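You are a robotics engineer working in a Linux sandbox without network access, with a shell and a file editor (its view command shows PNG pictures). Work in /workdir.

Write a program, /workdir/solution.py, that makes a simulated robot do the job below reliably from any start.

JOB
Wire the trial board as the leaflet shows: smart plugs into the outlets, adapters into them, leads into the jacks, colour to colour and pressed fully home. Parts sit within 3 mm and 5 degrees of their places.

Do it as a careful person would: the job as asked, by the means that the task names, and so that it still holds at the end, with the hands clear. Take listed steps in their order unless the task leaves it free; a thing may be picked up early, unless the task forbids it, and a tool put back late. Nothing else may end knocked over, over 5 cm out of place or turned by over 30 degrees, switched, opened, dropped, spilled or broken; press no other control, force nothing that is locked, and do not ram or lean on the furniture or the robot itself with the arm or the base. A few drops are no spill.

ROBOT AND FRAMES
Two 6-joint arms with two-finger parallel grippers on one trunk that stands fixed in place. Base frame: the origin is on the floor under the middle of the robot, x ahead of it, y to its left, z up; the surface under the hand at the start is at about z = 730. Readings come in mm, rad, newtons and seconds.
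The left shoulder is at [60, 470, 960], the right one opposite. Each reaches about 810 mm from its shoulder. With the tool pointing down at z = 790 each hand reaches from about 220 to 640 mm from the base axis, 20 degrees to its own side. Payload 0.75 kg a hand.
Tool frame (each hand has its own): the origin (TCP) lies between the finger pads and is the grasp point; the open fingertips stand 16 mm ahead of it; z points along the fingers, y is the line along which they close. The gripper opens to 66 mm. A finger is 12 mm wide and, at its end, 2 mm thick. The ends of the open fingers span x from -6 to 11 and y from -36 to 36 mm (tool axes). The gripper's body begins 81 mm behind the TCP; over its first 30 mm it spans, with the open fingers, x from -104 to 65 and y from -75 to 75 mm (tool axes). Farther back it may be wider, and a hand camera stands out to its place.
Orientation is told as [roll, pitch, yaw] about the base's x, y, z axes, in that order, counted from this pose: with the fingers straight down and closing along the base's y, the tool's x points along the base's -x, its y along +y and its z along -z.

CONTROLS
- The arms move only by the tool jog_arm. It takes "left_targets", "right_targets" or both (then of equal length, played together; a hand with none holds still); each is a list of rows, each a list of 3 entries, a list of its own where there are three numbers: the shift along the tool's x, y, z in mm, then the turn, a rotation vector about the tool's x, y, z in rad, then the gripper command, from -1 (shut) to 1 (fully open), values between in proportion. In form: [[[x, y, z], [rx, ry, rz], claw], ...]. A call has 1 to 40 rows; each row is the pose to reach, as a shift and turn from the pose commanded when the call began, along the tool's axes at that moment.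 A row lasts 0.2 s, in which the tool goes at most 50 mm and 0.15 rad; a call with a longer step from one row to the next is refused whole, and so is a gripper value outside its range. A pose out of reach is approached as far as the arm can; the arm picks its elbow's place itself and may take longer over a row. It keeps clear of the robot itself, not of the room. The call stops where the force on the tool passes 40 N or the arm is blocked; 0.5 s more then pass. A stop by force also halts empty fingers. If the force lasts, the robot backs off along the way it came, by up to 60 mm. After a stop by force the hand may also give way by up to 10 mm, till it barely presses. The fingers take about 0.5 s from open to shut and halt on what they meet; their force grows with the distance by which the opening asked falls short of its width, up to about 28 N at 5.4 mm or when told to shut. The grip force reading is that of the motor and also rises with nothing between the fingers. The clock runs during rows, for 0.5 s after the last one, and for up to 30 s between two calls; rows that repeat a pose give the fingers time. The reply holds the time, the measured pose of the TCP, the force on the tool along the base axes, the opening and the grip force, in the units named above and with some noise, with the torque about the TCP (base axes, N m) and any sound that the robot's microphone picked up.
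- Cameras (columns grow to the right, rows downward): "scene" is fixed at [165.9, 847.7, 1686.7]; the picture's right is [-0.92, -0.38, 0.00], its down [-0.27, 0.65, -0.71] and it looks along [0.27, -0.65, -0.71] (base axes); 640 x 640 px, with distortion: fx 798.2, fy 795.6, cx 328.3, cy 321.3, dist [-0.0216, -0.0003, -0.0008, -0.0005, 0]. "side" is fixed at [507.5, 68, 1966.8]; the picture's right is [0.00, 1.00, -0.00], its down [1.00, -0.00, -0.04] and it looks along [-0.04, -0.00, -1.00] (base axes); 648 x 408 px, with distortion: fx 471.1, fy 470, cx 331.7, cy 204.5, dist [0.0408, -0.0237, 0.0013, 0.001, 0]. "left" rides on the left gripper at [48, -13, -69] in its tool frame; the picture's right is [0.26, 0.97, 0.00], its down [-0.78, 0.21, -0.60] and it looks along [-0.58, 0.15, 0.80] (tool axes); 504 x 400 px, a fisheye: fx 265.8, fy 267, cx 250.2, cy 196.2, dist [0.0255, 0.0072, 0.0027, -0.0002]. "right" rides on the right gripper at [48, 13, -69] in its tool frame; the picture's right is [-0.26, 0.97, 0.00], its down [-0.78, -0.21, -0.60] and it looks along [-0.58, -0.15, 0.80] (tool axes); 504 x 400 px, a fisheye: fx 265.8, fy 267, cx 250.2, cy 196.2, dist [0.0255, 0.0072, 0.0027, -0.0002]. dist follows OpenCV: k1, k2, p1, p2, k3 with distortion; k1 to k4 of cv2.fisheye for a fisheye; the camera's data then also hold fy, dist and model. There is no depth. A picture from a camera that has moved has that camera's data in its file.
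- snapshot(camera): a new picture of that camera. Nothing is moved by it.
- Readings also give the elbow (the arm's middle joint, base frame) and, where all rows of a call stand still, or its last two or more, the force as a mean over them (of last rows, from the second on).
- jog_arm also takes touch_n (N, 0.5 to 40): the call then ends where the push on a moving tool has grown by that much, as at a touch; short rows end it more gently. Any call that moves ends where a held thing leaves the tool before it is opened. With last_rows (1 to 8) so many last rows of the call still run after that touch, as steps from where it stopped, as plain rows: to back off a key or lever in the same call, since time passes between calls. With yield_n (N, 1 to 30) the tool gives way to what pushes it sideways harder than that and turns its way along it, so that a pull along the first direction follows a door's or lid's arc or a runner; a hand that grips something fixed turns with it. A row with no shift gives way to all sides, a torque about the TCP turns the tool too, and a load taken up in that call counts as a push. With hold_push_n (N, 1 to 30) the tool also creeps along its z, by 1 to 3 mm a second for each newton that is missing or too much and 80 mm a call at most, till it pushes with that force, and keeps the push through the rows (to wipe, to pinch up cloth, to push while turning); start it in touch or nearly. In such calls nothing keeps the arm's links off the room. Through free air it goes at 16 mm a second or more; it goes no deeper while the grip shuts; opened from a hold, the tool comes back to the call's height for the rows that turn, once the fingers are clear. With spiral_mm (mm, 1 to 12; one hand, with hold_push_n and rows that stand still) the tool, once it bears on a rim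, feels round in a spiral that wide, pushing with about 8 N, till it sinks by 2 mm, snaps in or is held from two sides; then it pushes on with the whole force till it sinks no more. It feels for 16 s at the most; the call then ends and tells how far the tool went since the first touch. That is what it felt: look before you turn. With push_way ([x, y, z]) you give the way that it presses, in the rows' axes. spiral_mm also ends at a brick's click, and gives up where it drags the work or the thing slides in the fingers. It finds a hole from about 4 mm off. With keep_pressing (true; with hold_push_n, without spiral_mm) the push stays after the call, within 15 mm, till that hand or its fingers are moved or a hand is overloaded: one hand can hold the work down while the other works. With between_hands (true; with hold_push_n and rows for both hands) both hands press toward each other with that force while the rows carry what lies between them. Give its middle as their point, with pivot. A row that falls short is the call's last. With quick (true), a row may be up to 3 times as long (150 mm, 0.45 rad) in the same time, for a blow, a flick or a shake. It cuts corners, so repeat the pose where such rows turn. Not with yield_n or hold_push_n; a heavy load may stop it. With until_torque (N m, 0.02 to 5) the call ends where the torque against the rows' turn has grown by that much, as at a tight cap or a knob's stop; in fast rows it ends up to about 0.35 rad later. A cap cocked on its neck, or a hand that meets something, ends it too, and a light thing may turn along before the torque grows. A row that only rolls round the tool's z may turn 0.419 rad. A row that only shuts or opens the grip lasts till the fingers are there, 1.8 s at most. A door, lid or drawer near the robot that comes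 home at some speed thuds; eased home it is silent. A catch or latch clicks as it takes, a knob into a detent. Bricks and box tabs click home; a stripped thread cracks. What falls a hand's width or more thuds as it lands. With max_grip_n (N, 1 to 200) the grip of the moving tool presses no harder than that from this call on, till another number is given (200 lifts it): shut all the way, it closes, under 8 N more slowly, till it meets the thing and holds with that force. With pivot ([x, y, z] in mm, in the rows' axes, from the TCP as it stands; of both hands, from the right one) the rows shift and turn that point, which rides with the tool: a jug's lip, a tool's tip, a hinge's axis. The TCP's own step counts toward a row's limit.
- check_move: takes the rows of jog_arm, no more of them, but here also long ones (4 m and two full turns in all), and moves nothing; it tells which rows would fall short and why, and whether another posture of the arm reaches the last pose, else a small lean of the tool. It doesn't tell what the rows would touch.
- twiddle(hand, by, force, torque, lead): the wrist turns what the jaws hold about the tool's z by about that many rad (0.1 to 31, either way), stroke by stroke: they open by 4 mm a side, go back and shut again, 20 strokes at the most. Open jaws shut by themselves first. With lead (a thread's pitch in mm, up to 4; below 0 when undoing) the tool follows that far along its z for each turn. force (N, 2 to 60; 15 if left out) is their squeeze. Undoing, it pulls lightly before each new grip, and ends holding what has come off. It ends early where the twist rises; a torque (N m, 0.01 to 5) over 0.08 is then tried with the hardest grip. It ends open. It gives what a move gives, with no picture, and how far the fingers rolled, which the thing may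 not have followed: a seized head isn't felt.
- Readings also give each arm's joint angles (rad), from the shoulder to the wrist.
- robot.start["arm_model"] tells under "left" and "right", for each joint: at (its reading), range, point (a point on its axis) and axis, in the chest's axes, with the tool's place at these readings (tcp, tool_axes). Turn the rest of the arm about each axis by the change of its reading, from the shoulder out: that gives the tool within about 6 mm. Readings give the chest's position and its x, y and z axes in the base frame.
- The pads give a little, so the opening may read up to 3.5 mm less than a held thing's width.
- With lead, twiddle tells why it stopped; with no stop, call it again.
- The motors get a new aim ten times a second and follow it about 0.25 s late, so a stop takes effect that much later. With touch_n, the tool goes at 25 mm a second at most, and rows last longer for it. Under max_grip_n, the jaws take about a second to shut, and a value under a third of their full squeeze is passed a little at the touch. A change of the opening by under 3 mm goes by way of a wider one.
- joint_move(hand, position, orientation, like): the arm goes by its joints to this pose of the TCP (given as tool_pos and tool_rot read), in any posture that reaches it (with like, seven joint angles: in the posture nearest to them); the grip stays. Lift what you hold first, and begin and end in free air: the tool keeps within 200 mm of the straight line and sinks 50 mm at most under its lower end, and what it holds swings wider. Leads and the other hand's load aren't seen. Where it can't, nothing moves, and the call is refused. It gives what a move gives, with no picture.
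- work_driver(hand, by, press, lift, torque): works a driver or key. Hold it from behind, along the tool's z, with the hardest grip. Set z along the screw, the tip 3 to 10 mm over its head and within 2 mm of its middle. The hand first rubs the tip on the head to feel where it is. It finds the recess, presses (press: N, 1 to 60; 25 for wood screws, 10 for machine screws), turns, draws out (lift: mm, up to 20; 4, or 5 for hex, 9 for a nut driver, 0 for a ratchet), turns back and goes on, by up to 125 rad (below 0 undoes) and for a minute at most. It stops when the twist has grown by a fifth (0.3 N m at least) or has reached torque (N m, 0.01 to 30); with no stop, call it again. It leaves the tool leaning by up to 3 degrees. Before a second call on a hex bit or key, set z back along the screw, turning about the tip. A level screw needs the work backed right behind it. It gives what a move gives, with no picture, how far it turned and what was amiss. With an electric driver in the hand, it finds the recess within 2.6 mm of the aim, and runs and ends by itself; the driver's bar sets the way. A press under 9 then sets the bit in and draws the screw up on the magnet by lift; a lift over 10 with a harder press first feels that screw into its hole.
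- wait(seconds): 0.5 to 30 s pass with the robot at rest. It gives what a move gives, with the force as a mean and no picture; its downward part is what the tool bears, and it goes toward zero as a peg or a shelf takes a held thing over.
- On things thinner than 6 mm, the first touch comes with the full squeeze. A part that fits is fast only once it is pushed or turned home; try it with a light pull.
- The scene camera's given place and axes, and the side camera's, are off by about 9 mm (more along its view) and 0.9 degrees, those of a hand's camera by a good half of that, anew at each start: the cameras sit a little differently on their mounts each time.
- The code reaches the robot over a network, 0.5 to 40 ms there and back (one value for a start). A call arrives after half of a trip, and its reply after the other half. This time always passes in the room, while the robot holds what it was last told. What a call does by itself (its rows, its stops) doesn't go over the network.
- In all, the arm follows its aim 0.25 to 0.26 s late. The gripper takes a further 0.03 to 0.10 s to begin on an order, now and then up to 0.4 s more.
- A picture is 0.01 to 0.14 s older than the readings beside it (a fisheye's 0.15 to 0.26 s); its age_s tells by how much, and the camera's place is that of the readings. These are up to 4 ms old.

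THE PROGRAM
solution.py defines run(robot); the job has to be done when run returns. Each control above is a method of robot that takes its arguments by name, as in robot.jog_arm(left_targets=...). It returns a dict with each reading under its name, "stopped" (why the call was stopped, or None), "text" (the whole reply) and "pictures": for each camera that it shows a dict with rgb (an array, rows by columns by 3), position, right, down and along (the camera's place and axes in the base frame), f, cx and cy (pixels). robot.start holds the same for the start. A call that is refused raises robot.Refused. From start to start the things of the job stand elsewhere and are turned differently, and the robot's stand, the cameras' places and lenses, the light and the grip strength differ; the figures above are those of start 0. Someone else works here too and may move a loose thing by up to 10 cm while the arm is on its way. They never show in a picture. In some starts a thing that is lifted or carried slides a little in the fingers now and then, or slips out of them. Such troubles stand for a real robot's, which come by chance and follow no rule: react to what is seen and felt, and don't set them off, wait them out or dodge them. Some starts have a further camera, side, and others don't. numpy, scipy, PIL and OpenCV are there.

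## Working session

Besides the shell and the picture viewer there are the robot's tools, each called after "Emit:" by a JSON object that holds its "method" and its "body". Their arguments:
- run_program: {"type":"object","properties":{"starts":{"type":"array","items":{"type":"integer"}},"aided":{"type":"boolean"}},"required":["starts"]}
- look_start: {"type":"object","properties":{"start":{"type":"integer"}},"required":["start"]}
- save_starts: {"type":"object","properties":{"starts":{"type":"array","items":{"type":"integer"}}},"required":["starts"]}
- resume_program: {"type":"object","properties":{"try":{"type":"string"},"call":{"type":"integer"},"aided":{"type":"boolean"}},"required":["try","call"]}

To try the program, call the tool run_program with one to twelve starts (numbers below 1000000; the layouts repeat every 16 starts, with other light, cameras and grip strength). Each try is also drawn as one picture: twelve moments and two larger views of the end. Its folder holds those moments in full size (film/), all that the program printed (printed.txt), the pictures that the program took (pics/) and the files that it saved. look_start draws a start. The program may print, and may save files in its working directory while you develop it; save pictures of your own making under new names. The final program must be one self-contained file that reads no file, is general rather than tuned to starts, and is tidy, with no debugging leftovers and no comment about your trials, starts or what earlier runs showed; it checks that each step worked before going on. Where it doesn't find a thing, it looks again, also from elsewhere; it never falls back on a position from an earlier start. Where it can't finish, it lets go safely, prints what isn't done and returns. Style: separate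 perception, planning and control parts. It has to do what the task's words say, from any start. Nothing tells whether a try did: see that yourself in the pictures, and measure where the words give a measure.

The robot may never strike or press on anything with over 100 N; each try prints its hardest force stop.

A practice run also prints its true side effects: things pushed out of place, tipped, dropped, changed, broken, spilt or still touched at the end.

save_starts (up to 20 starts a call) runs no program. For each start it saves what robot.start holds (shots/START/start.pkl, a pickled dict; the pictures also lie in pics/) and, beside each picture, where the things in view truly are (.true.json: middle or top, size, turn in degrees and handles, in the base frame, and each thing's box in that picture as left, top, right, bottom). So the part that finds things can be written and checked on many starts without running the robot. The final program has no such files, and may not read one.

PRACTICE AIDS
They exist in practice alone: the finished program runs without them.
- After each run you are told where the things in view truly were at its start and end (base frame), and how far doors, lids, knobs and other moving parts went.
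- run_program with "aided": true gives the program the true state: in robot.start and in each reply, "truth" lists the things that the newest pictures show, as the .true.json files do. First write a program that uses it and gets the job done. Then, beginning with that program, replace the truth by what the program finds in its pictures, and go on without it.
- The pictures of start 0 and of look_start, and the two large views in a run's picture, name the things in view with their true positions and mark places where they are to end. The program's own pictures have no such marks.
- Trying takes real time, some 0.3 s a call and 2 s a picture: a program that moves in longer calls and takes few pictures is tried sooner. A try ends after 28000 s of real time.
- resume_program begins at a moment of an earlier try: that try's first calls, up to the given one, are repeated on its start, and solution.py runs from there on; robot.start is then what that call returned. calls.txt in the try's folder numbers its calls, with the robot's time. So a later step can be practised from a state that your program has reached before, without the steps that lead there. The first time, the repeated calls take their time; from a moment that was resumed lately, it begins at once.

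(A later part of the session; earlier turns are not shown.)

```bash
cd /workdir; wc -l src/*.py; cat src/m_job.py
```

```text
   171 src/a_geometry.py
   145 src/b_shapes.py
   192 src/c_models.py
   297 src/d_vision.py
   177 src/e_kinematics.py
    49 src/f_eyes.py
   356 src/g_world.py
   296 src/h_planner.py
   123 src/k_arm.py
    95 src/l_hand.py
   388 src/m_job.py
  2289 total
# =============================================================================
# The job
# =============================================================================

class Job:
    # Where a hand looks from: x, y toward its own side, z, pitch, yaw toward its own side.
    BOARD_VIEWS = ((390, 110, 930, 0, 0), (430, 90, 870, 25, -15))
    TABLE_VIEWS = ((340, 300, 920, 5, 0), (480, 320, 900, 20, 0), (340, 170, 920, 0, -20), (400, 430, 900, 10, 25),
                   (560, 230, 920, 25, -10), (330, 60, 900, -20, 0), (330, 330, 900, -25, 0), (560, 450, 920, 25, 10))
    TRIALS = np.array([(0, 0), (0, 0), (0, -1.3), (0, 1.3), (1.4, 0), (-1.4, 0)])  # aims (mm) across a socket's mouth
    FLUSH = 0.8  # a gap (mm) that no more pressing is spent on

    def __init__(self, robot):
        self.world = World(robot.start)
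        self.hands = {name: Hand(robot, name, self.world) for name in HANDS}
        self.plans = {}
        self.check_views = {}

    def call(self, name):
        """Hands the table over to one arm."""
        for hand in self.hands.values():
            if hand.name != name:
                hand.park()
        return self.hands[name]

    # ---- finding ----------------------------------------------------------------

    def look_from(self, name, tool):
        """A view from this pose, or None where the hand can't get there."""
        try:
            hand = self.call(name)
            hand.arm.open_to(66)
            hand.travel(tool, 42.0)
        except Trouble as trouble:
            print(trouble)
            return None
        picture = hand.eye.snapshot()
        if hand.eye.mount_count < 200 and hand.arm.gap > 64.5:
            hand.eye.measure_mount(picture)
        view = View(hand.eye, picture, hand.arm.gap)
        fit = self.world.sight_board(view)
        if fit:
            hand.eye.measure_glare(fit)
        return view

    def lookouts(self, name, places):
        side = self.hands[name].side
        return [(name, looking_pose((x, y * side, z), pitch, yaw * side)) for x, y, z, pitch, yaw in places]

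    def survey(self):
        world = self.world
        for hand in self.hands.values():
            hand.arm.rebase()
        for name, kinds in (("left", (ADAPTER, BARREL_PLUG)), ("right", (SMART_PLUG,))):
            for lookout in self.lookouts(name, self.BOARD_VIEWS):
                self.look_from(*lookout)
            for lookout in self.lookouts(name, self.TABLE_VIEWS):
                unsure = [p for p in world.parts if p.kind in kinds and not p.sure]
                view = self.look_from(*lookout) if unsure or world.board is None else None
                if view and world.board is not None:
                    world.search(view, unsure)
        if world.board is None:
            raise DeadEnd("the board is not to be found")

    def locate(self, part):
        """Searches for a part and its fellows: round its last place, then all over the table."""
        world = self.world
        fellows = [p for p in world.parts if p.kind is part.kind and not p.plugged]
        last = apply(part.pose, part.kind.middle) if part.pose is not None else np.array([400.0, 0, 0])
        by_socket = norm(last - (world.board @ part.socket())[:3, 3]) < 60
        last[2] = last[2] if by_socket else TABLE_Z + 20
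        for fellow in fellows:
            fellow.lose()

        def search(lookouts, done):
            for lookout in lookouts:
                view = None if done() else self.look_from(*lookout)
                if view and by_socket:
                    world.find_in_socket(view, part)
                if view and not part.plugged:
                    world.search(view, fellows, part)

        search(viewpoints(world, last), lambda: part.sure)
        for name in HANDS if last[1] > 0 else HANDS[::-1]:
            search(self.lookouts(name, self.BOARD_VIEWS[:1] + self.TABLE_VIEWS), lambda: part.merit)
        if not part.merit:
            raise DeadEnd("the %s is not to be found" % part.name)
        search(viewpoints(world, apply(part.pose, part.kind.middle)),
               lambda: part.sure and (world.in_the_open(part) or len(part.sight_lines) > 2))
        if not world.in_the_open(part):
            world.triangulate(part)
        for fellow in fellows:
            if fellow is not part and fellow.merit and not world.in_the_open(fellow):
                fellow.lose()
        part.located = True
        self.plans.clear()

    # ---- taking and leaving -----------------------------------------------------

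    def pick(self, part, name, grasp, width):
        hand, world = self.call(name), self.world

        def target(back=0.0):
            return part.kind.levelled(part.pose) @ grasp @ shift(z=-back)

        hand.arm.open_to(width + SPARE_OPENING)
        part.pose = world.place_of(part)
        planned = part.pose
        hand.travel(target(APPROACH))
        world.measure(hand.look(), part, 8, 5)
        distance, angle = separation(*map(part.kind.levelled, (planned, part.pose)))
        if distance > 20 or angle > 15 * DEG:
            raise Trouble("the %s has moved" % part.name)
        part.failed_grasps.append((name, grasp))
        hand.home_in(target(APPROACH), target(25), 2.0, 2)
        world.measure(hand.look(), part, 3, 2)
        hand.glide(target(), 5)
        hand.take(part, width)
        if not hand.gripping:
            hand.let_go()
            raise Trouble("the fingers did not close on the %s" % part.name)
        if not part.plugged:
            hand.slide(28 * EZ, 5)
        self.check_load(hand, settled=False)
        part.failed_grasps.pop()

    def check_load(self, hand, settled=True):
        """Measures how the part lies in the fingers; returns the view."""
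        if not hand.gripping:
            raise Trouble("the %s is not in the hand" % hand.load.name)
        view = hand.look()
        hand.grasp = self.world.measure_grasp(view, hand.load, hand.grasp, hand.askew, settled)
        return view

    def put_down(self, hand, station):
        part = hand.load
        hand.travel(moved_by(station, 25 * EZ) @ hand.level_grasp)
        self.check_load(hand)
        hand.glide(station @ hand.level_grasp, 4)
        hand.let_go()
        part.pose, part.stops = station, part.stops + 1
        if part.kind.rolls:  # its lead may flick it round
            part.lose()
            self.world.search(hand.look(), [part], part)
        else:
            self.world.measure(hand.look(), part, 5, 5)
            if separation(part.pose, station)[1] > 25 * DEG:
                part.lose()
                raise Trouble("the %s has toppled" % part.name)

    def lay_aside(self, hand):
        """Leaves the held part on the bare table, however it sits in the fingers."""
        part = hand.load
        tool = laying_pose(self.world, part, hand.model, hand.tool, hand.outline())
        if hand.tool[2, 3] < 850:
            hand.draw_back(15)
        hand.travel(moved_by(tool, 30 * EZ))
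        hand.glide(tool, 4)
        part.lose()
        hand.let_go()

    # ---- plugging in ------------------------------------------------------------

    def sight_socket(self, hand, strained=False):
        """Looks at the held part and its socket together; returns the socket's pose and the part's pose in it."""
        part, view = hand.load, self.check_load(hand)
        socket = self.world.measure_socket(view, part, [(part.shape, view.tool @ inv(hand.grasp))], strained)
        return socket, inv(socket) @ view.tool @ inv(hand.grasp)

    def enter(self, hand):
        """Gets the prongs into the mouth of the socket, trying round it if need be; returns the socket's pose."""
        part, kind = hand.load, hand.load.kind
        asides = np.insert(self.TRIALS, np.abs(kind.way).argmax(), 0, 1)

        def before(socket, distance, aside=asides[0]):
            return socket @ shift(*(aside - (kind.prong + distance) * kind.way)) @ hand.level_grasp

        hand.travel(before(self.world.board @ part.socket(), 18))
        socket, _ = self.sight_socket(hand)
        way = socket[:3, :3] @ kind.way
        for aside in asides:
            for distance in (5, 3, 3, 3):
                hand.home_in(before(socket, 18, aside), before(socket, distance, aside), 0.8, 3)
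                socket, lie = self.sight_socket(hand)
                miss, distance = kind.tip(lie)
                if norm(miss - aside) < 0.75 and 1 < distance < 6:
                    break
            hand.slide((distance + 6.5) * way, 2)
            lie = self.sight_socket(hand, True)[1]
            if not kind.entered(lie):
                hand.press(hand.aim, way, kind.forces[0])
                lie = self.sight_socket(hand, True)[1]
            if kind.entered(lie):
                part.plugged, part.lie = True, lie
                return socket
            hand.glide(before(socket, 18), 5)
            self.check_load(hand, settled=False)
        part.failed_grasps.append((hand.name, hand.level_grasp))
        raise DeadEnd("the %s does not enter its socket" % part.name)

    def press_home(self, hand, socket, snaps):
        """Pushes harder and harder, against the part's lean, till it has snapped in and lies flush or sticks askew."""
        part, kind, grasp = hand.load, hand.load.kind, hand.level_grasp
        way, lean, boost = socket[:3, :3] @ kind.way, np.zeros(3), 0.0
        part.pushes += 1
        try:
            for count, force in enumerate(kind.forces):
                former_gap, snapped = kind.gap(part.lie), part.snapped or hand.arm.snaps > snaps
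                slant = np.eye(3) if kind.rolls else rot_exp(-4 * lean)
                hand.press(socket @ pose(rot_exp(lean)) @ grasp, socket[:3, :3] @ slant @ kind.way, force + boost)
                part.lie = self.sight_socket(hand, True)[1]
                gap, tilt = kind.gap(part.lie), rot_log(kind.levelled(part.lie)[:3, :3])
                stuck = former_gap - gap < 0.25
                if (snapped or hand.arm.snaps > snaps) and gap < self.FLUSH:
                    break
                if stuck and (snapped and kind.seated(part.lie) or count > 2 and norm(tilt) > 2 * DEG):
                    break
                lean = np.clip(lean - 0.7 * tilt, -3 * DEG, 3 * DEG)
                if not kind.rolls:
                    boost = np.clip(boost + 0.7 * (force + 2 - hand.arm.force[2]), -5, 10)
            hand.press(socket @ part.lie @ hand.grasp, way, 0)
        finally:
            part.snapped |= hand.arm.snaps > snaps

    def check_seat(self, hand, part):
        self.check_views[part] = hand.name, hand.tool
        self.world.measure_lie(hand.look(), part)

    def insert(self, hand):
        part, snaps = hand.load, hand.arm.snaps
        socket = self.sight_socket(hand)[0] if part.plugged else self.enter(hand)
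        self.press_home(hand, socket, snaps)
        hand.let_go()
        self.check_seat(hand, part)

    # ---- the whole --------------------------------------------------------------

    def plan(self, part, *questions):
        """Puts each question to the plain plan, then to the one that may turn the part any way, till there is an answer."""
        for question in questions:
            for anyhow in (False, True):
                if (part, anyhow) not in self.plans:
                    self.plans[part, anyhow] = GraspPlan(self.world, part, anyhow)
                try:
                    return question(self.plans[part, anyhow])
                except Trouble as trouble:
                    refusal = trouble
        raise refusal

    def holder_of(self, part):
        return next((hand for hand in self.hands.values() if hand.load is part), None)

    def carry(self, hand):
        """Takes the held part to its socket, or to a place where it can be gripped anew."""
        part, station = hand.load, None
        if not part.plugged:
            station = self.plan(part, lambda plan: plan.next_stop(hand.name, hand.level_grasp, hand.width))
        if part.kind is ADAPTER and not part.plugged:
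            for tool in lead_detour(self.world, part, hand.tool)[:None if station is None else -1]:
                hand.travel(within_reach(hand.model.linkage, tool))
        if station is None:
            self.insert(hand)
        else:
            self.put_down(hand, station)

    def advance(self, part):
        """Takes a part one step toward its socket."""
        hand, place = self.holder_of(part), self.world.place_of(part)
        if hand:
            self.carry(hand)
        elif not (part.sure or part.located):
            self.locate(part)
        else:
            try:
                choice = self.plan(part, lambda plan: plan.pick(place), lambda plan: plan.snatch(place))
            except Trouble:
                part.lose()
                raise DeadEnd("there is no way to grasp the " + part.name)
            self.pick(part, *choice)

    def recover(self, part, trouble, again):
        """Brings the hands into a known state after a step has gone wrong, maybe not for the first time."""
        hand, blocked = self.holder_of(part), isinstance(trouble, Blocked)
        if hand and part.plugged:
            if not blocked:
                hand.press(hand.tool, self.world.board[:3, :3] @ part.kind.way, 0)
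            hand.let_go()
            self.check_seat(hand, part)
        elif hand:
            hand.arm.grip(0)
            if not hand.gripping:
                part.lose()
                hand.let_go()
            elif again or not blocked:
                self.lay_aside(hand)
        else:
            if (blocked or again) and not part.plugged:
                part.lose()
            for hand in self.hands.values():
                if blocked and hand.tool[2, 3] < 880:
                    hand.draw_back(30)

    def pursue(self, part, reached, steps):
        """Goes on with a part, getting over what goes wrong, till the aim is reached or out of reach."""
        dead_ends = failures = part.pushes = part.stops = 0
        self.plans.clear()
        for _ in range(steps):
            if reached() or dead_ends > 3 or part.pushes > 4:
                break
            try:
                self.advance(part)
                failures = 0
            except Trouble as trouble:
                print(trouble)
                failures += 1
                dead_ends += isinstance(trouble, DeadEnd) or failures > 3
                try:
                    self.recover(part, trouble, failures > 1)
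                except Trouble as further:
                    print(further)

    def install(self, part):
        self.pursue(part, lambda: part.done, 36)
        self.free_hands()

    def clear_away(self, barrel):
        """Lays an adapter's barrel plug in its lane before the next lead can come to lie on it."""
        def laid():
            return not barrel.held and (barrel.stops > 1 or barrel.stops and off_lane(self.world, barrel, barrel.pose) < 60)

        barrel.lose()
        barrel.in_the_way = True
        self.pursue(barrel, laid, 16)
        barrel.in_the_way = False
        self.free_hands()

    def inspect(self):
        """Looks over the wired board, and closely at what seems amiss; an adapter's seat tells its smart plug's too."""
        world = self.world
        for kind in (BARREL_PLUG, ADAPTER):
            parts = [part for part in world.parts if part.kind is kind]
            middle = np.mean([apply(world.place_of(part), kind.middle) for part in parts], 0)
            tool = looking_pose(middle, 25) @ shift(z=-90)
            name = min(HANDS, key=lambda name: posture_cost(self.hands[name].model, tool))
            for part in world.doubtful(self.look_from(name, tool), parts):
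                if part in self.check_views and world.doubtful(self.look_from(*self.check_views[part]), [part]):
                    part.seated = False

    def work(self):
        world = self.world
        for _ in range(3):
            for kind in KINDS:
                for part in world.undone(kind) * 2:
                    barrel = world.part(BARREL_PLUG, part.colour)
                    if not part.done:
                        self.install(part)
                        if kind is ADAPTER and part.done and world.undone(kind) and not barrel.plugged:
                            self.clear_away(barrel)
                if world.undone(kind):
                    return
            self.inspect()
            if not world.undone(*KINDS):
                return

    def free_hands(self):
        for hand in self.hands.values():
            if hand.load:
                hand.let_go() if hand.load.plugged else self.lay_aside(hand)

    def leave(self):
        """Empties the hands and takes them away."""
        for step in [self.free_hands] + [hand.park for hand in self.hands.values()]:
            try:
                step()
            except Trouble as trouble:
                print(trouble)


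def run(robot):
    job = Job(robot)
    try:
        job.survey()
        job.work()
    except Trouble as trouble:
        print(trouble)
    job.leave()
    undone = [part.name for part in job.world.undone(*KINDS)]
    print("Not done: " + ", ".join(undone) if undone else "Done: all nine plugs are seated.")
```

```bash
cd /workdir; cat src/g_world.py
```

```text
# =============================================================================
# Perception: the things on the table
# =============================================================================

class Part:
    """One plug: where it was last seen, how well, and how far it has got."""

    def __init__(self, kind, colour):
        self.kind, self.colour = kind, colour
        self.name = "%s %s" % (colour, kind.name)
        self.shape = kind.shapes[colour]
        self.pose = None
        self.merit = self.margin = 0.0
        self.holder = None
        self.held = self.plugged = self.snapped = self.seated = False
        self.located = self.in_the_way = False
        self.lie = np.eye(4)
        self.pushes = self.stops = 0
        self.failed_grasps = []
        self.sight_lines = []

    @property
    def sure(self):
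        return self.merit >= (12 if self.kind is BARREL_PLUG else 22)

    @property
    def done(self):
        return self.plugged and self.seated and not self.held and (self.snapped or self.pushes > 1)

    @property
    def standing(self):
        return self.holder is not None and separation(self.holder, self.pose)[0] < 5

    def lose(self):
        self.plugged = self.snapped = self.seated = self.located = False
        self.merit = self.margin = 0.0
        self.sight_lines = []

    def socket(self):
        """Its seated pose in the board's axes."""
        if self.kind is BARREL_PLUG:
            return JACKS[self.colour]
        return OUTLETS[self.colour] @ ADAPTER_SEAT if self.kind is ADAPTER else OUTLETS[self.colour]


def flat_doubt(T, sideways, yaw, height=3.0, tilt=2.0):
    """Covariance, in its own axes, of a thing that may have slid and turned on a level face."""
    return carry_spread(spread((sideways, sideways, height), (tilt, tilt, yaw)), pose(None, T[:3, 3]), T)


class Obstacles:
    """The table and the boxes on it."""

    def __init__(self, world, without=None, leads=False):
        boxes = [(np.eye(4), PLINTH)] + [(world.board, box) for box in BOARD_BOXES]
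        for part in world.parts:
            place = world.place_of(part)
            if part.holder is not None:
                boxes.append((part.holder, np.array([part.kind.holder.low, part.kind.holder.high])))
            if part is not without and place is not None:
                boxes.append((place, part.kind.bulk))
                if leads and part.plugged and part.kind is ADAPTER:
                    boxes.append((place, HANGING_LEAD))
        self.boxes = [(inv(T @ shift(*box.mean(0))), (box[1] - box[0]) / 2) for T, box in boxes]

    def clearance(self, poses, points, table=True):
        """For each pose: the least distance of the points that ride with it from any obstacle."""
        places = (points @ np.swapaxes(poses[:, :3, :3], 1, 2) + poses[:, None, :3, 3]).astype(np.float32)
        least = places[..., 2].min(1) - TABLE_Z if table else np.full(len(poses), np.inf)
        for T, half in self.boxes:
            beyond = np.abs(places @ T[:3, :3].T.astype(np.float32) + T[:3, 3].astype(np.float32)) - half.astype(np.float32)
            least = np.minimum(least, np.maximum(np.maximum(beyond[..., 0], beyond[..., 1]), beyond[..., 2]).min(1))
        return least

    def lower(self, poses, points, way):
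        """The poses moved along a way till their points bear on something."""
        poses = poses.copy()
        for _ in range(10):
            poses[:, :3, 3] += (self.clearance(poses, points)[:, None] + 1) * way
        return poses


class World:
    """What is known about the board and the parts, and how a view adds to it."""

    WORKSPACE = np.array([[190, -680], [880, 680]])
    CONVINCED = 1.5  # the most that a pose's margin over its look-alikes counts for

    def __init__(self, start):
        self.calibration = Calibration(start)
        self.parts = [Part(kind, colour) for kind in KINDS for colour in COLOURS]

    @property
    def board(self):
        return self.calibration.board

    def part(self, kind, colour):
        return self.parts[3 * KINDS.index(kind) + COLOURS.index(colour)]

    def undone(self, *kinds):
        return [part for part in self.parts if part.kind in kinds and not part.done]

    def place_of(self, part):
        return None if part.held else self.board @ part.socket() @ part.lie if part.plugged else part.pose

    def bodies(self, without=(), board=True):
        """Shapes and poses of all that is known to be where it was seen."""
        bodies = [(BOARD, self.board)] if board and self.board is not None else []
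        bodies += [(p.shape, self.place_of(p)) for p in self.parts if p not in without and p.merit and not p.held]
        return bodies + [(p.kind.holder, p.holder) for p in self.parts if p.holder is not None and p.merit]

    # ---- things whose place is roughly known ------------------------------------

    def guess_board(self, view):
        grid = np.array([shift(x, y, TABLE_Z) @ turn(EZ, yaw * DEG) for x in range(380, 661, 20)
                         for y in range(-160, 221, 25) for yaw in range(-30, 31, 10)])
        return grid[support(view.photo, view.camera, BOARD, grid)[0].argmax()]

    def fit_board(self, view, plugs=(), extra=(), strained=False):
        """Fits the board, as one piece with these plugs; None where too little of it is seen."""
        shape = Shape(BOARD.solids + [s.placed(p.socket() @ p.lie) for p in plugs for s in p.shape.solids], 2.5) if plugs else BOARD
        if self.board is None:
            guess = self.guess_board(view)
            doubt = flat_doubt(guess, 15, 5) + carry_spread(self.calibration.tool_doubt(view.hand, view.angles), view.tool, guess)
        else:
            guess, doubt = self.board, 2 * self.calibration.board_doubt(view.hand, view.angles)
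        if support(view.photo, view.camera, shape, guess[None])[1][0] < 2500:
            return None
        bodies = [(shape, guess), view.fingers, *extra] + self.bodies(plugs, board=False)
        for slack, least in ((strained * spread(2.5, 1), 0.65), (spread(7, 1.5), 0.78)):
            wide = doubt + carry_spread(slack, view.tool, guess)
            fits = [Fit(view.photo, view.camera, bodies, 0, wide)] if np.trace(wide[:3, :3]) < 60 else []
            if not fits or fits[0].quality < 0.85:
                fits.append(Fit(view.photo, view.camera, bodies, 0, wide, coarse_fit(view.photo, view.camera, shape, guess, wide)))
            fit = max(fits, key=lambda fit: fit.quality)
            if fit.quality > least and fit.count > 40 and fit.surprise < 40:
                return fit
        return None

    def sight_board(self, view, extra=(), strained=False):
        """Fits the board and, unless the arm is under strain, refines the calibration; the parts keep their places by the board."""
        fit, former = self.fit_board(view, (), extra, strained), self.board
        if fit and not strained:
            self.calibration.add(view.hand, view.angles, view.mount @ fit.view,
                                 np.linalg.inv(fit.information + np.linalg.inv(spread(30, 10))))
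            view.place()
            for part in self.parts if former is not None else []:
                part.pose, part.holder = (T if T is None else self.board @ inv(former) @ T for T in (part.pose, part.holder))
        return fit

    def fit_part(self, view, part, guess, doubt, coarse=False, standing=False, reaches=(9, 4, 3)):
        """Fits a part's edges; the fit's support tells whether the colour is right, its merit how telling it is."""
        start = coarse_fit(view.photo, view.camera, part.shape, guess, doubt, 300, 5) if coarse else guess
        others = [view.fingers] + self.bodies([part]) + ([(part.kind.holder, start)] if standing else [])
        fit = Fit(view.photo, view.camera, [(part.shape, guess)] + others, 0, doubt, start, reaches)
        score, size = support(view.photo, view.camera, part.shape, fit.pose[None], part.colour)
        slack = 10 + 0.15 * support(view.photo, view.camera, part.shape, fit.pose[None])[1][0]
        fit.support = (score[0] + 0.4 * slack) / (size[0] + slack)
        fit.merit = fit.count * (fit.quality - 0.5) * np.clip((fit.support + 0.15) / 0.45, 0, 1)
        fit.rank = fit.merit * fit.quality ** 4 + 1e-3 * fit.quality
        return fit

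    def refit(self, view, part, guesses, doubt, standing=False, wary=False, least=0.62):
        """Fits a part near some guesses, looking farther and farther; None where it isn't there."""
        doubt = doubt + (len(guesses) > 1) * spread(0, (10, 0, 0))
        fits = [self.fit_part(view, part, guess, doubt, False, standing) for guess in guesses]
        for scale, enough in ((1, 0.88), (6, 0.72)):
            if max(fit.quality for fit in fits) < enough:
                fits += [self.fit_part(view, part, guess, scale * doubt, True, standing) for guess in guesses]
        best = max(fits, key=lambda fit: fit.rank)
        if wary:
            best = self.weigh_lookalikes(view, part, best, doubt if part.kind.rolls else spread(3, 4))
        return best if best.quality > least and best.merit > 0 and best.count > 12 else None

    def weigh_lookalikes(self, view, part, fit, doubt):
        """Sums up, view by view, how far a pose is ahead of its look-alikes; gives it up once it is clearly behind."""
        kind = part.kind

        def score(fit):
            return np.log(max(fit.rank, 0.01)) + (not kind.rolls and kind.stable(fit.pose))

        rival = max((self.fit_part(view, part, guess, doubt, not kind.rolls) for guess in kind.lookalikes(fit.pose)), key=score)
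        margin = score(fit) - score(rival) + part.margin
        part.margin = 0.0 if kind.rolls else min(abs(margin), self.CONVINCED)
        return fit if margin > -0.22 else rival

    def measure(self, view, part, sideways, yaw):
        """Brings the pose of a lying part up to date."""
        kind, standing = part.kind, part.standing
        guess = part.pose if standing else kind.grounded(part.pose)
        fit = self.refit(view, part, kind.rollings(guess), flat_doubt(guess, sideways, yaw), standing, not (standing or kind.rolls))
        if not fit:
            part.lose()
            raise Trouble("the %s is not where it was" % part.name)
        part.pose, part.merit = kind.righted(fit.pose), max(fit.merit, 30)
        if standing:
            part.margin = self.CONVINCED
            self.move_holder(part, fit.pose)

    def move_holder(self, part, place):
        """Notes where a part stands; if that is far from where it stood, the whole holder has gone along."""
        if part.holder is not None and separation(part.holder, place)[0] > 12:
            motion = shift(*place[:2, 3]) @ turn(EZ, heading(place) - heading(part.holder)) @ shift(*-part.holder[:2, 3])
            for other in self.parts:
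                if other.kind is part.kind and other is not part and other.holder is not None and not (other.standing and other.sure):
                    other.pose = motion @ other.pose if other.standing else other.pose
                    other.holder = motion @ other.holder
        part.holder = place

    def measure_grasp(self, view, part, grasp, rolled, settled):
        """The tool's pose in the axes of the part that it holds; a settled grasp is given up only on good grounds."""
        guess = view.tool @ inv(grasp)
        doubt = carry_spread(spread((3, 1, 3), (1.5, 5, 1.5)), view.tool @ shift(*part.kind.pad), guess)
        fit = self.fit_part(view, part, guess, doubt * (0.01 if part.kind.rolls else 0.1)) if settled else None
        if not fit or fit.quality < 0.85:
            anew = self.refit(view, part, part.kind.rollings(guess) if rolled else [guess], doubt,
                              wary=part.kind.rolls and not settled, least=0.52)
            fit = anew if anew and (not fit or anew.quality > fit.quality + 0.1) else fit
        if not fit or fit.quality < 0.52 or fit.merit <= 0:
            raise Trouble("the %s is not to be seen in the hand" % part.name)
        return inv(part.kind.righted(fit.pose)) @ view.tool

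    def measure_socket(self, view, part, extra=(), strained=False):
        """The socket's pose: from the board, from the plugs that hide it, or else from the calibration."""
        fit = self.sight_board(view, extra, strained)
        if not fit or fit.count < 70:
            fit = self.fit_board(view, [other for other in self.parts if other.done and other is not part], extra, strained) or fit
        return (view.camera @ fit.view if fit else self.board) @ part.socket()

    def lie_in(self, view, part, socket):
        """The pose of a plugged part in its socket, or None where it isn't seen there."""
        doubt = spread(0.7 + 2 * np.abs(part.kind.way), 1.5) + part.kind.rolls * spread(0, (4, 0, 0))
        fit = self.refit(view, part, part.kind.rollings(socket @ part.lie), doubt)
        lie = inv(socket) @ part.kind.righted(fit.pose) if fit else None
        return lie if fit and part.kind.entered(lie) else None

    def measure_lie(self, view, part):
        lie = self.lie_in(view, part, self.measure_socket(view, part))
        if lie is None:
            part.lose()
            raise Trouble("the %s is not in its socket" % part.name)
        part.lie, part.seated = lie, part.kind.seated(lie)
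        part.pose = self.place_of(part)

    def doubtful(self, view, parts):
        """Those of the plugged parts that a view does not show to be seated."""
        fit = view and self.sight_board(view)
        lies = [self.lie_in(view, part, view.camera @ fit.view @ part.socket()) if fit else None for part in parts]
        return [part for part, lie in zip(parts, lies) if lie is None or not part.kind.seated(lie)]

    # ---- things whose place is unknown ------------------------------------------

    def on_table(self, points):
        """Whether a part could lie at each of the points."""
        def within(places, box):
            return ((places[..., :2] > box[0]) & (places[..., :2] < box[1])).all(-1)

        return within(points, self.WORKSPACE) & ~within(apply(inv(self.board), points), BEHIND_LEAFLET)

    def blobs(self, view, colour):
        """Ray and solid angle of each patch of a colour."""
        mask = (view.photo.evidence()[MATERIALS.index(colour)] > 0.2).astype(np.uint8)
        count, labels = cv2.connectedComponents(cv2.dilate(mask, np.ones((7, 7))))
        found = []
        for label in range(1, count):
            pixels = np.argwhere((labels == label) & (mask > 0))[:, ::-1]
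            if len(pixels) >= 20:
                ray = view.camera[:3, :3] @ view.photo.lens.rays(pixels.mean(0))
                if ray[2] < -0.3:
                    found.append((ray, len(pixels) / view.photo.lens.focal[0] ** 2))
        return found

    def guesses(self, view, part, poses, ray, size, hover):
        """Moves the poses so that the part's colour comes on a patch; returns the likely ones, best first.

        They keep their heights or, with 'hover', end that far from whatever lies behind the patch.
        """
        points, normals, areas, materials = part.shape.skin()
        own = materials == MATERIALS.index(part.colour)
        shown = np.maximum(-(ray @ poses[:, :3, :3]) @ normals[own].T, 0) * areas[own] + 1e-6
        offset = (poses[:, :3, :3] @ (shown @ points[own] / shown.sum(1)[:, None])[..., None])[..., 0]
        height = offset[:, 2] + poses[:, 2, 3] if hover is None else np.full(len(poses), TABLE_Z + 130)
        poses = poses.copy()
        poses[:, :3, 3] = view.camera[:3, 3] + ((height - view.camera[2, 3]) / ray[2])[:, None] * ray - offset
        if hover is not None:
            poses = moved_by(Obstacles(self, part).lower(poses, part.kind.outline, ray), -hover * ray)
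        share = size * norm(poses[:, :3, 3] + offset - view.camera[:3, 3]) ** 2 / shown.sum(1)
        poses = poses[self.on_table(poses[:, :3, 3]) & (share > 0.25) & (share < 2.5)]
        score = support(view.photo, view.camera, part.shape, poses)[0] if len(poses) else np.zeros(0)
        return poses[np.argsort(-score)[:(score > 0).sum()]]

    def explain(self, view, part, ray, size, anyhow):
        """Fits of a part to a patch, each with whether it stands in its holder."""
        kind = part.kind
        families = [(kind.usual_poses, None, 6 if kind.rolls else 3)]
        if anyhow:
            families += [(kind.lying_poses, 0, 7), (kind.leaning_poses, 0, 5)]
            families += [(kind.leaning_poses, hover, 5) for hover in (18, 36) if kind.rolls]
        finds = []
        for poses, hover, count in families:
            tried, standing = [], bool(kind.holder) and hover is None
            for guess in self.guesses(view, part, poses, ray, size, hover)[:300]:
                if len(tried) < count and all(separation(guess, other)[1] > (25 if kind.rolls else 40) * DEG for other in tried):
                    tried.append(guess)
                    doubt = flat_doubt(guess, 6, 10, 4, 10 if poses is kind.leaning_poses else 2) + kind.rolls * spread(0, (12, 0, 0))
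                    finds.append((self.fit_part(view, part, guess, doubt, True, standing, (5, 3, 3)), part, standing))
            if any(fit.quality > 0.9 and fit.merit > 12 for fit, _, _ in finds):
                break
        return finds

    def find_in_socket(self, view, part):
        """Looks whether a lost part sticks in its socket, if only halfway."""
        kind, socket = part.kind, self.board @ part.socket()
        guess = socket @ shift(*(-0.3 * kind.prong * kind.way))
        if support(view.photo, view.camera, part.shape, guess[None])[1][0] > 300:
            fit = self.refit(view, part, kind.rollings(guess), spread(4, 6), least=0.8)
            if fit and fit.merit > 15 and kind.entered(inv(socket) @ fit.pose):
                part.pose, part.merit, part.plugged = kind.righted(fit.pose), 30.0, True
                part.lie = inv(socket) @ part.pose

    def search(self, view, parts, anyhow=None):
        """Looks all over a view for these parts and keeps the best finds; one of them may lie anyhow."""
        view.photo.hide_colours(view.camera, self.bodies(parts))
        for colour in COLOURS:
            wanted = [part for part in parts if part.colour == colour]
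            for ray, size in self.blobs(view, colour) if wanted else []:
                finds = [find for part in wanted for find in self.explain(view, part, ray, size, part is anyhow)]
                if finds:
                    fit, part, standing = max(finds, key=lambda find: find[0].merit)
                    whole = view.photo.lens.contains(view.photo.lens.project(apply(fit.view, part.kind.outline))).mean()
                    merit = fit.merit * max(whole, 0.5) ** 3
                    if fit.quality < 0.68 or fit.support < 0.15 or merit < 3 or not self.on_table(fit.pose[:3, 3]):
                        continue
                    part.sight_lines.append((view.camera[:3, 3], unit(apply(fit.pose, part.kind.middle) - view.camera[:3, 3])))
                    if merit > part.merit:
                        part.pose, part.merit = part.kind.righted(fit.pose), merit
                        if standing:
                            self.move_holder(part, fit.pose)

    def in_the_open(self, part):
        """Whether a part stands in its holder or lies on the bare table, so that one view tells its distance."""
        points = apply(part.pose, part.kind.outline)
        room = Obstacles(self, part).clearance(part.pose[None], part.kind.outline, table=False)[0]
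        return part.plugged or part.standing or (room > 20 and np.sort(points[:, 2])[2] < TABLE_Z + 5)

    def triangulate(self, part):
        """Moves a part to where the lines of sight to it meet."""
        middle = apply(part.pose, part.kind.middle)
        normal, pull = 0.005 * np.eye(3), np.zeros(3)
        for origin, ray in part.sight_lines:
            across = np.eye(3) - np.outer(ray, ray)
            if norm(across @ (origin - middle)) < 35:
                normal, pull = normal + across, pull + across @ (origin - middle)
        part.pose = moved_by(part.pose, np.linalg.solve(normal, pull))
```

```bash
cd /workdir; cat src/h_planner.py
```

```text
# =============================================================================
# Planning: grasps, hand-overs and paths
# =============================================================================

APPROACH = 45.0  # a grasp is looked at from this far back along the fingers
SPARE_OPENING = 18.0
# Where, in the board's axes, the barrel plugs are laid so that their leads fan out.
LANES = {"blue": (-200, -220, 0), "red": (-230, -55, 0), "green": (-185, -30, 0)}


def hand_points(gap):
    """Points on the fingers, the gripper's body and the camera, in the tool's axes."""
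    depths, sections = [-81, -35, 18], np.array([[-26, 29, 6.6, 24.5], [-21, 29, 4.7, 24], [-1, 8, 0, 1]])
    points = []
    for z in (18, 12, 6, 0, -8, -16, -25, -35, -48, -62):
        back, front, inner, outer = (np.interp(z, depths, column) for column in sections.T)
        points += [(x, side * (gap / 2 + y), z) for side in (1, -1)
                   for x, y in ((back, outer), ((back + front) / 2, outer), (front, outer), (front, inner), (back, inner))]
    return np.r_[points, box_points([(-104, -75, -140), (65, 75, -81)], (6, 6, 2)),
                 box_points([(35, -32, -81), (68, 32, -62)], (2, 3, 2))]


def looking_pose(position, pitch, yaw=0.0):
    """Tool pose with the fingers leaning ahead by 'pitch' degrees and the camera behind them."""
    return pose(rot_exp(EZ * yaw * DEG) @ rot_exp(-EY * pitch * DEG) @ TOOL_DOWN, position)


@lru_cache(maxsize=None)
def grasps_of(kind):
    """Tool poses in a part's axes, and the width that each grips."""
    poses, widths = [], []
    for axis, point in kind.pinches:
        for y in (axis, -axis):
            for angle in np.arange(48) * 7.5 * DEG:
                z = rot_exp(axis * angle) @ EX
                rot = np.column_stack([np.cross(y, z), y, z])
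                poses.append(pose(rot, point - rot @ kind.pad))
                widths.append(axis @ (kind.case[1] - kind.case[0]))
    return np.array(poses), np.array(widths)


def unrolled(kind, grasp):
    """The grasp as it would be had the plug not rolled between the fingers."""
    return turn(EX, -np.arctan(grasp[2, 1] / grasp[1, 1])) @ grasp if kind.rolls else grasp


def squared(kind, grasp):
    """The grasp as it is once the pads have turned the part flat against them and centred it."""
    axis = max((side * axis for axis, _ in kind.pinches for side in (1, -1)), key=lambda axis: axis @ grasp[:3, 1])
    z = unit(np.cross(grasp[:3, 0], axis))
    rot, point = np.column_stack([np.cross(axis, z), axis, z]), apply(grasp, kind.pad)
    return pose(rot, point - (point - kind.middle) @ axis * axis - rot @ kind.pad)


def heights(poses, points):
    """For each pose: how far above the table each of the points rides."""
    return poses[:, 2, :3] @ points.T + poses[:, 2, 3:] - TABLE_Z


def posture_cost(model, tools):
    """How awkward each tool pose is for an arm; infinite where it can't be had."""
    linkage = model.linkage
    angles, spare = model.angles(tools), linkage.spare_reach(tools)
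    room = np.minimum(angles - linkage.limits[0], linkage.limits[1] - angles).min(-1)
    tilt = np.arccos(np.clip(-tools[..., 2, 2], -1, 1))
    cost = (2 * np.maximum(1 - spare / 45, 0) ** 2 + (tilt / (45 * DEG)) ** 4 + 0.1 * tilt
            + 3 * np.maximum(0.6 - angles[..., 4], 0) + 2 * np.maximum(0.4 - room, 0) + 6 * np.maximum(1 - room / 0.12, 0) ** 2
            + 0.03 * angles[..., 5] ** 2)
    return np.where((spare > 7) & (room > 0.005) & (angles[..., 4] > 0.2) & (tilt < 58 * DEG), cost, np.inf)


def viewpoints(world, point):
    """Hands and tool poses from which to look aslant at a point: the easiest first, each from another side."""
    tools = np.array([looking_pose(point, pitch, yaw) @ shift(z=-115) for pitch in (5, 20, 35, 50) for yaw in range(-90, 91, 30)])
    tools = tools[Obstacles(world, leads=True).clearance(tools, hand_points(66)) > 12]
    costs = [posture_cost(world.calibration.arms[hand], tools) + (tools[:, 2, 2] < -0.98) for hand in HANDS]
    chosen = []
    for hand, index in zip(*np.unravel_index(np.argsort(costs, None), np.shape(costs))):
        if np.isfinite(costs[hand][index]) and all(norm(tools[index, :3, 2] - tool[:3, 2]) > 0.33 for _, tool in chosen):
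            chosen.append((HANDS[hand], tools[index]))
    return chosen[:3]


def free_spots(world, part):
    """Places on the bare table between the arms."""
    xs, ys = (range(270, 391, 30), range(-230, 141, 30)) if part.kind.rolls else (range(290, 441, 35), range(-120, 121, 40))
    spots = np.array([shift(x, y, 0) for x in xs for y in ys])
    room = Obstacles(world, part, leads=True).clearance(spots, np.array([[0, 0, TABLE_Z + 5]]), table=False)
    spots = spots[room > min(55 if part.kind.rolls else 85, room.max() - 15)]
    if not part.kind.rolls:
        return spots[::max(1, len(spots) // 9)]
    wishes = (apply(world.board, LANES[part.colour])[:2], (320, -20))
    nearest = np.concatenate([np.argsort(norm(spots[:, :2, 3] - wish))[:6] for wish in wishes])
    return spots[list(dict.fromkeys(nearest))]


def off_lane(world, part, poses):
    """How far a barrel plug lies from the free spot that is nearest to its lane."""
    return norm(poses[..., :2, 3] - free_spots(world, part)[0, :2, 3])


def lead_angles(world, part, poses):
    """For a barrel plug: its bearing from its adapter, counted round the robot's side, and its turn away from that."""
    away = poses[:, :3, 3] - apply(world.board @ OUTLETS[part.colour], (HANGING_LEAD[1, 0], 0, 0))
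    bearing = np.arctan2(away[:, 1], away[:, 0]) % (2 * np.pi)
    return bearing, wrap(heading(poses) - bearing)


def wound_yaw(model, tools):
    """The tools' yaws, counted on as the wrist turns."""
    out = tools[:, :3, 3] - model.linkage.shoulder
    waist = np.arctan2(out[:, 1], out[:, 0])
    return waist + wrap(np.arctan2(-tools[:, 0, 1], tools[:, 1, 1]) - waist)


def uprighted(tool):
    """The tool's rotation with its lean brought down to a slight one."""
    axis = np.cross(tool[:3, 2], -EZ)
    return rot_exp(unit(axis) * max(np.arcsin(norm(axis)) - 12 * DEG, 0)) @ tool[:3, :3]


def laying_pose(world, part, model, tool, points):
    """A tool pose that brings the points, however they ride with it, down onto the bare table."""
    upright = pose(uprighted(tool))[None]
    poses = headed(moved_by(upright, (2 - heights(upright, points).min()) * EZ), range(0, 360, 30))
    tools = (free_spots(world, part)[:, None] @ poses).reshape(-1, 4, 4)
    return tools[(posture_cost(model, tools) - 0.3 * tools[:, :3, 1] @ tool[:3, 1]).argmin()]


class GraspPlan:
    """The cheapest way to get one part into its socket, with stops on the table for a new grip if need be."""

    STOP = 2.0
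    SNARL = 7.0  # for a turn of a barrel plug that would wind its lead round the fingers

    def __init__(self, world, part, anyhow):
        self.world, self.part, self.kind = world, part, part.kind
        self.models = [world.calibration.arms[hand] for hand in HANDS]
        self.obstacles = Obstacles(world, part)
        self.grasps, self.widths = grasps_of(part.kind)
        rests = self.kind.rests + self.kind.falls * (anyhow and not self.kind.rolls)
        self.stations = (free_spots(world, part)[:, None] @ headed(rests, range(0, 360, 20))).reshape(-1, 4, 4)
        at_station = self.rest_cost(self.stations, self.grasps, self.widths, thrifty=True)
        self.to_go = self.seat_cost(self.grasps, self.widths)
        self.toll = self.STOP + 0.5 * (1 - self.stations[:, 0, 0])
        if self.kind.rolls:
            astray = 1 - np.exp(-(off_lane(world, part, self.stations) / 60) ** 2)
            self.toll = self.STOP + (1 + 2 * part.in_the_way) * astray + lead_angles(world, part, self.stations)[1] ** 2 / 2
        for _ in range(2):
            self.station_to_go = (at_station + self.to_go[:, None]).min((0, 2)) + self.toll
            self.by_station = (at_station + self.station_to_go[:, None]).min(1)
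            self.to_go = np.minimum(self.to_go, self.by_station)

    def path_cost(self, paths, widths, thrifty=False):
        """For each hand and each row of tool poses: the worst posture, or infinite where anything is in the way."""
        cost = np.full((len(HANDS), len(paths)), np.inf)
        upright = np.flatnonzero(paths[:, 0, 2, 2] < -0.5)
        for hand, model in enumerate(self.models):
            cost[hand, upright] = posture_cost(model, paths[upright]).max(1)
        for width in np.unique(widths):
            rows = np.flatnonzero(np.isfinite(cost.min(0)) & (widths == width))
            points = hand_points(width + SPARE_OPENING)
            height = (heights(paths[rows, 0], points) - 10 * (points[:, 2] < -50)).min(1)
            cost[:, rows[height <= -1]], rows = np.inf, rows[height > -1]
            if len(rows):
                checked = paths[rows, :2 if thrifty else 3].reshape(-1, 4, 4)
                points = points[ConvexHull(points).vertices] if thrifty else points
                room = self.obstacles.clearance(checked, points, table=False).reshape(len(rows), -1).min(1)
                cost[:, rows] += np.where(room > 0, 2 * np.maximum(1 - room / 8, 0), np.inf)
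        return cost

    def rest_cost(self, places, grasps, widths, thrifty=False):
        """Cost of taking the part from each place, or of leaving it there, for each hand and grasp."""
        tools = (places[:, None] @ grasps).reshape(-1, 4, 4)
        paths = np.stack([tools, tools @ shift(z=-APPROACH), moved_by(tools, 25 * EZ)], 1)
        cost = self.path_cost(paths, np.tile(widths, len(places)), thrifty).reshape(len(HANDS), len(places), -1)
        if self.kind.rolls:
            wanted = np.add(*lead_angles(self.world, self.part, places))[:, None] - np.where(grasps[:, 1, 1] > 0, 2, 1) * np.pi
            for hand, model in enumerate(self.models):
                cost[hand] += self.SNARL * (np.abs(wound_yaw(model, tools).reshape(wanted.shape) - wanted) > np.pi)
        off_middle = norm(grasps[:, :3, :3] @ self.kind.pad + grasps[:, :3, 3] - self.kind.middle)
        return cost + 0.01 * off_middle + (off_middle / 25) ** 4

    def seat_cost(self, grasps, widths):
        """Cost of the insertion for each hand and grasp; the camera has to look on from the robot's side."""
        socket = self.world.board @ self.part.socket()
        tools = socket @ grasps
        paths = np.stack([tools, tools @ shift(z=-APPROACH),
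                          moved_by(tools, -(self.kind.prong + 18) * socket[:3, :3] @ self.kind.way)], 1)
        pitch = np.arctan2(grasps[:, 0, 2], -grasps[:, 2, 2])
        usable = (grasps[:, 1, 1] > 0.9) & (pitch > -20 * DEG)
        lever = norm(np.cross(grasps[:, :3, :3] @ self.kind.pad + grasps[:, :3, 3] - self.kind.pinches[0][1], self.kind.way))
        cost = 0.5 * ((pitch - 15 * DEG) / (30 * DEG)) ** 2 + (lever / 13) ** 2
        return self.path_cost(paths, widths) + np.where(usable, cost, np.inf)

    def cost_from(self, place, to_go):
        return self.rest_cost(place[None], self.grasps, self.widths)[:, 0] + to_go

    def cheapest(self, cost, grasps, widths):
        """The hand, grasp and width of the least cost, shunning what has failed before."""
        for name, failed in self.part.failed_grasps:
            cost[HANDS.index(name)] += 1.5 * (norm((grasps - failed)[:, :3, :3].reshape(-1, 9)) < 0.25)
        hand, grasp = np.unravel_index(cost.argmin(), cost.shape)
        if not np.isfinite(cost[hand, grasp]):
            raise Trouble("no way to grasp the " + self.part.name)
        return HANDS[hand], grasps[grasp], widths[grasp]

    def pick(self, place):
        """The hand, grasp and width with which to take the part from this place."""
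        self.obstacles = Obstacles(self.world, self.part)
        if self.part.plugged:
            cost = self.seat_cost(self.grasps, self.widths)
        else:
            cost = self.cost_from(self.kind.levelled(place), self.by_station if self.part.in_the_way else self.to_go)
        return self.cheapest(cost, self.grasps, self.widths)

    def snatch(self, place):
        """Like pick, for a part in a tight spot: any grasp, if need be askew, that gets it out of there."""
        place, kind = self.kind.levelled(place), self.kind
        upright = (place @ self.grasps)[:, 2, 2] < -0.4
        leans, twists, lifts = (grid.ravel() for grid in np.meshgrid((0, 12, -12, 24, -24), (0, 20, -20, 40, -40), (0, 2.5, 5)))
        changes = np.array([shift(*kind.pad) @ turn(EZ, twist * DEG) @ turn(EX, lean * DEG) @ shift(*-kind.pad) @ shift(z=-lift)
                            for lean, twist, lift in zip(leans, twists, lifts)])
        grasps, widths = (self.grasps[upright, None] @ changes).reshape(-1, 4, 4), np.repeat(self.widths[upright], len(changes))
        cost = np.tile((leans / 20) ** 2 + (twists / 30) ** 2 + lifts / 5, upright.sum())
        for width in np.unique(widths):
            points = hand_points(width + SPARE_OPENING) @ grasps[widths == width, :3, :3].swapaxes(1, 2) + grasps[widths == width, None, :3, 3]
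            inside = ((points > kind.case[0] - 2) & (points < kind.case[1] + 2)).all(-1).any(-1)
            cost[np.flatnonzero(widths == width)[inside]] = np.inf
        grasps, widths, cost = (array[np.isfinite(cost)] for array in (grasps, widths, cost))
        return self.cheapest(self.rest_cost(place[None], grasps, widths)[:, 0] + cost, grasps, widths)

    def next_stop(self, hand, grasp, width):
        """Where to put down the part that is held so, or None where it can go straight into its socket."""
        self.obstacles = Obstacles(self.world, self.part)
        row, grasps, widths = HANDS.index(hand), grasp[None], np.array([width])
        sunk = -heights(self.stations @ grasp, hand_points(width + SPARE_OPENING)).min(1)
        stops = moved_by(self.stations, np.clip(sunk, 0, 6)[:, None] * EZ)
        leaving = self.rest_cost(stops, grasps, widths)[row, :, 0] + np.maximum(sunk, 0) / 3
        likely = np.argsort(leaving + self.station_to_go)[:12]
        by_station = [leaving[i] + self.toll[i] + self.cost_from(self.stations[i], self.to_go).min() for i in likely]
        direct = np.inf if self.part.in_the_way else self.seat_cost(grasps, widths)[row, 0]
        if not np.isfinite(min(direct, *by_station)):
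            raise Trouble("no way to put down the " + self.part.name)
        return None if direct < min(by_station) + 1 else stops[likely[np.argmin(by_station)]]


def raised(linkage, tool, height):
    """The tool pose lifted to a height, and drawn toward the shoulder as far as the arm's reach asks."""
    tool = moved_by(tool, max(height - tool[2, 3], 0) * EZ)
    wrist, reach = linkage.to_wrist(tool), linkage.upper_arm + linkage.forearm - 12
    share = np.sqrt(max(reach ** 2 - wrist[2] ** 2, 0)) / norm(wrist[:2])
    return moved_by(tool, min(share - 1, 0) * wrist * (1, 1, 0))


def within_reach(linkage, tool):
    """The tool pose, leant about its fingertips as far as the arm's reach asks."""
    leant = np.array([tool @ turn(EY, angle * DEG) for angle in sorted(range(-24, 25, 2), key=abs)])
    return leant[np.minimum(linkage.spare_reach(leant), 5).argmax()]


def lead_detour(world, part, tool):
    """Tool poses that draw a lead round the board's end to the robot's side, lest it come to lie on the outlets."""
    x, y, _ = apply(inv(world.board), tool[:3, 3])
    if x < -130:
        return []
    low, high = BOARD_BOXES[0, :, 1] + (-60, 60)
    beside = max(y, high) if y > (low + high) / 2 else min(y, low)
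    spots = [(min(x, 20), beside)] * bool(beside != y) + [(-160, beside), (-175, part.socket()[1, 3])]
    return [pose(uprighted(tool), apply(world.board, (*spot, 95))) for spot in spots]


def route(model, obstacles, points, start, goal):
    """Postures that lead from one posture to another, going only as high as the obstacles ask."""
    ends = model.tool(np.array([start, goal]))
    end_room = obstacles.clearance(ends, points)
    best, best_lack = None, np.inf
    for height in (None, 790, 815, 840, 865, 890, 920, 960):
        path = [start, goal]
        if height:
            path[1:1] = [model.angles(raised(model.linkage, end, height)) for end in ends if end[2, 3] < height - 3]
        if norm(ends[0, :2, 3] - ends[1, :2, 3]) > 70 and max(height or 0, ends[:, 2, 3].min()) < 790:
            continue
        tools = model.tool(np.concatenate([np.linspace(a, b, int(np.abs(b - a).max() / 0.03) + 3) for a, b in zip(path, path[1:])]))
        from_ends = norm(tools[:, None, :2, 3] - ends[:, :2, 3])
        wanted = np.minimum((end_room - 3 + 0.2 * from_ends).min(1), 20)
        lack = (wanted - obstacles.clearance(tools, points)).max()
        if lack <= 0:
            return path[1:]
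        if lack < best_lack - 2:
            best, best_lack = path[1:], lack
    if best_lack > 15:
        raise Trouble("no free path")
    return best
```

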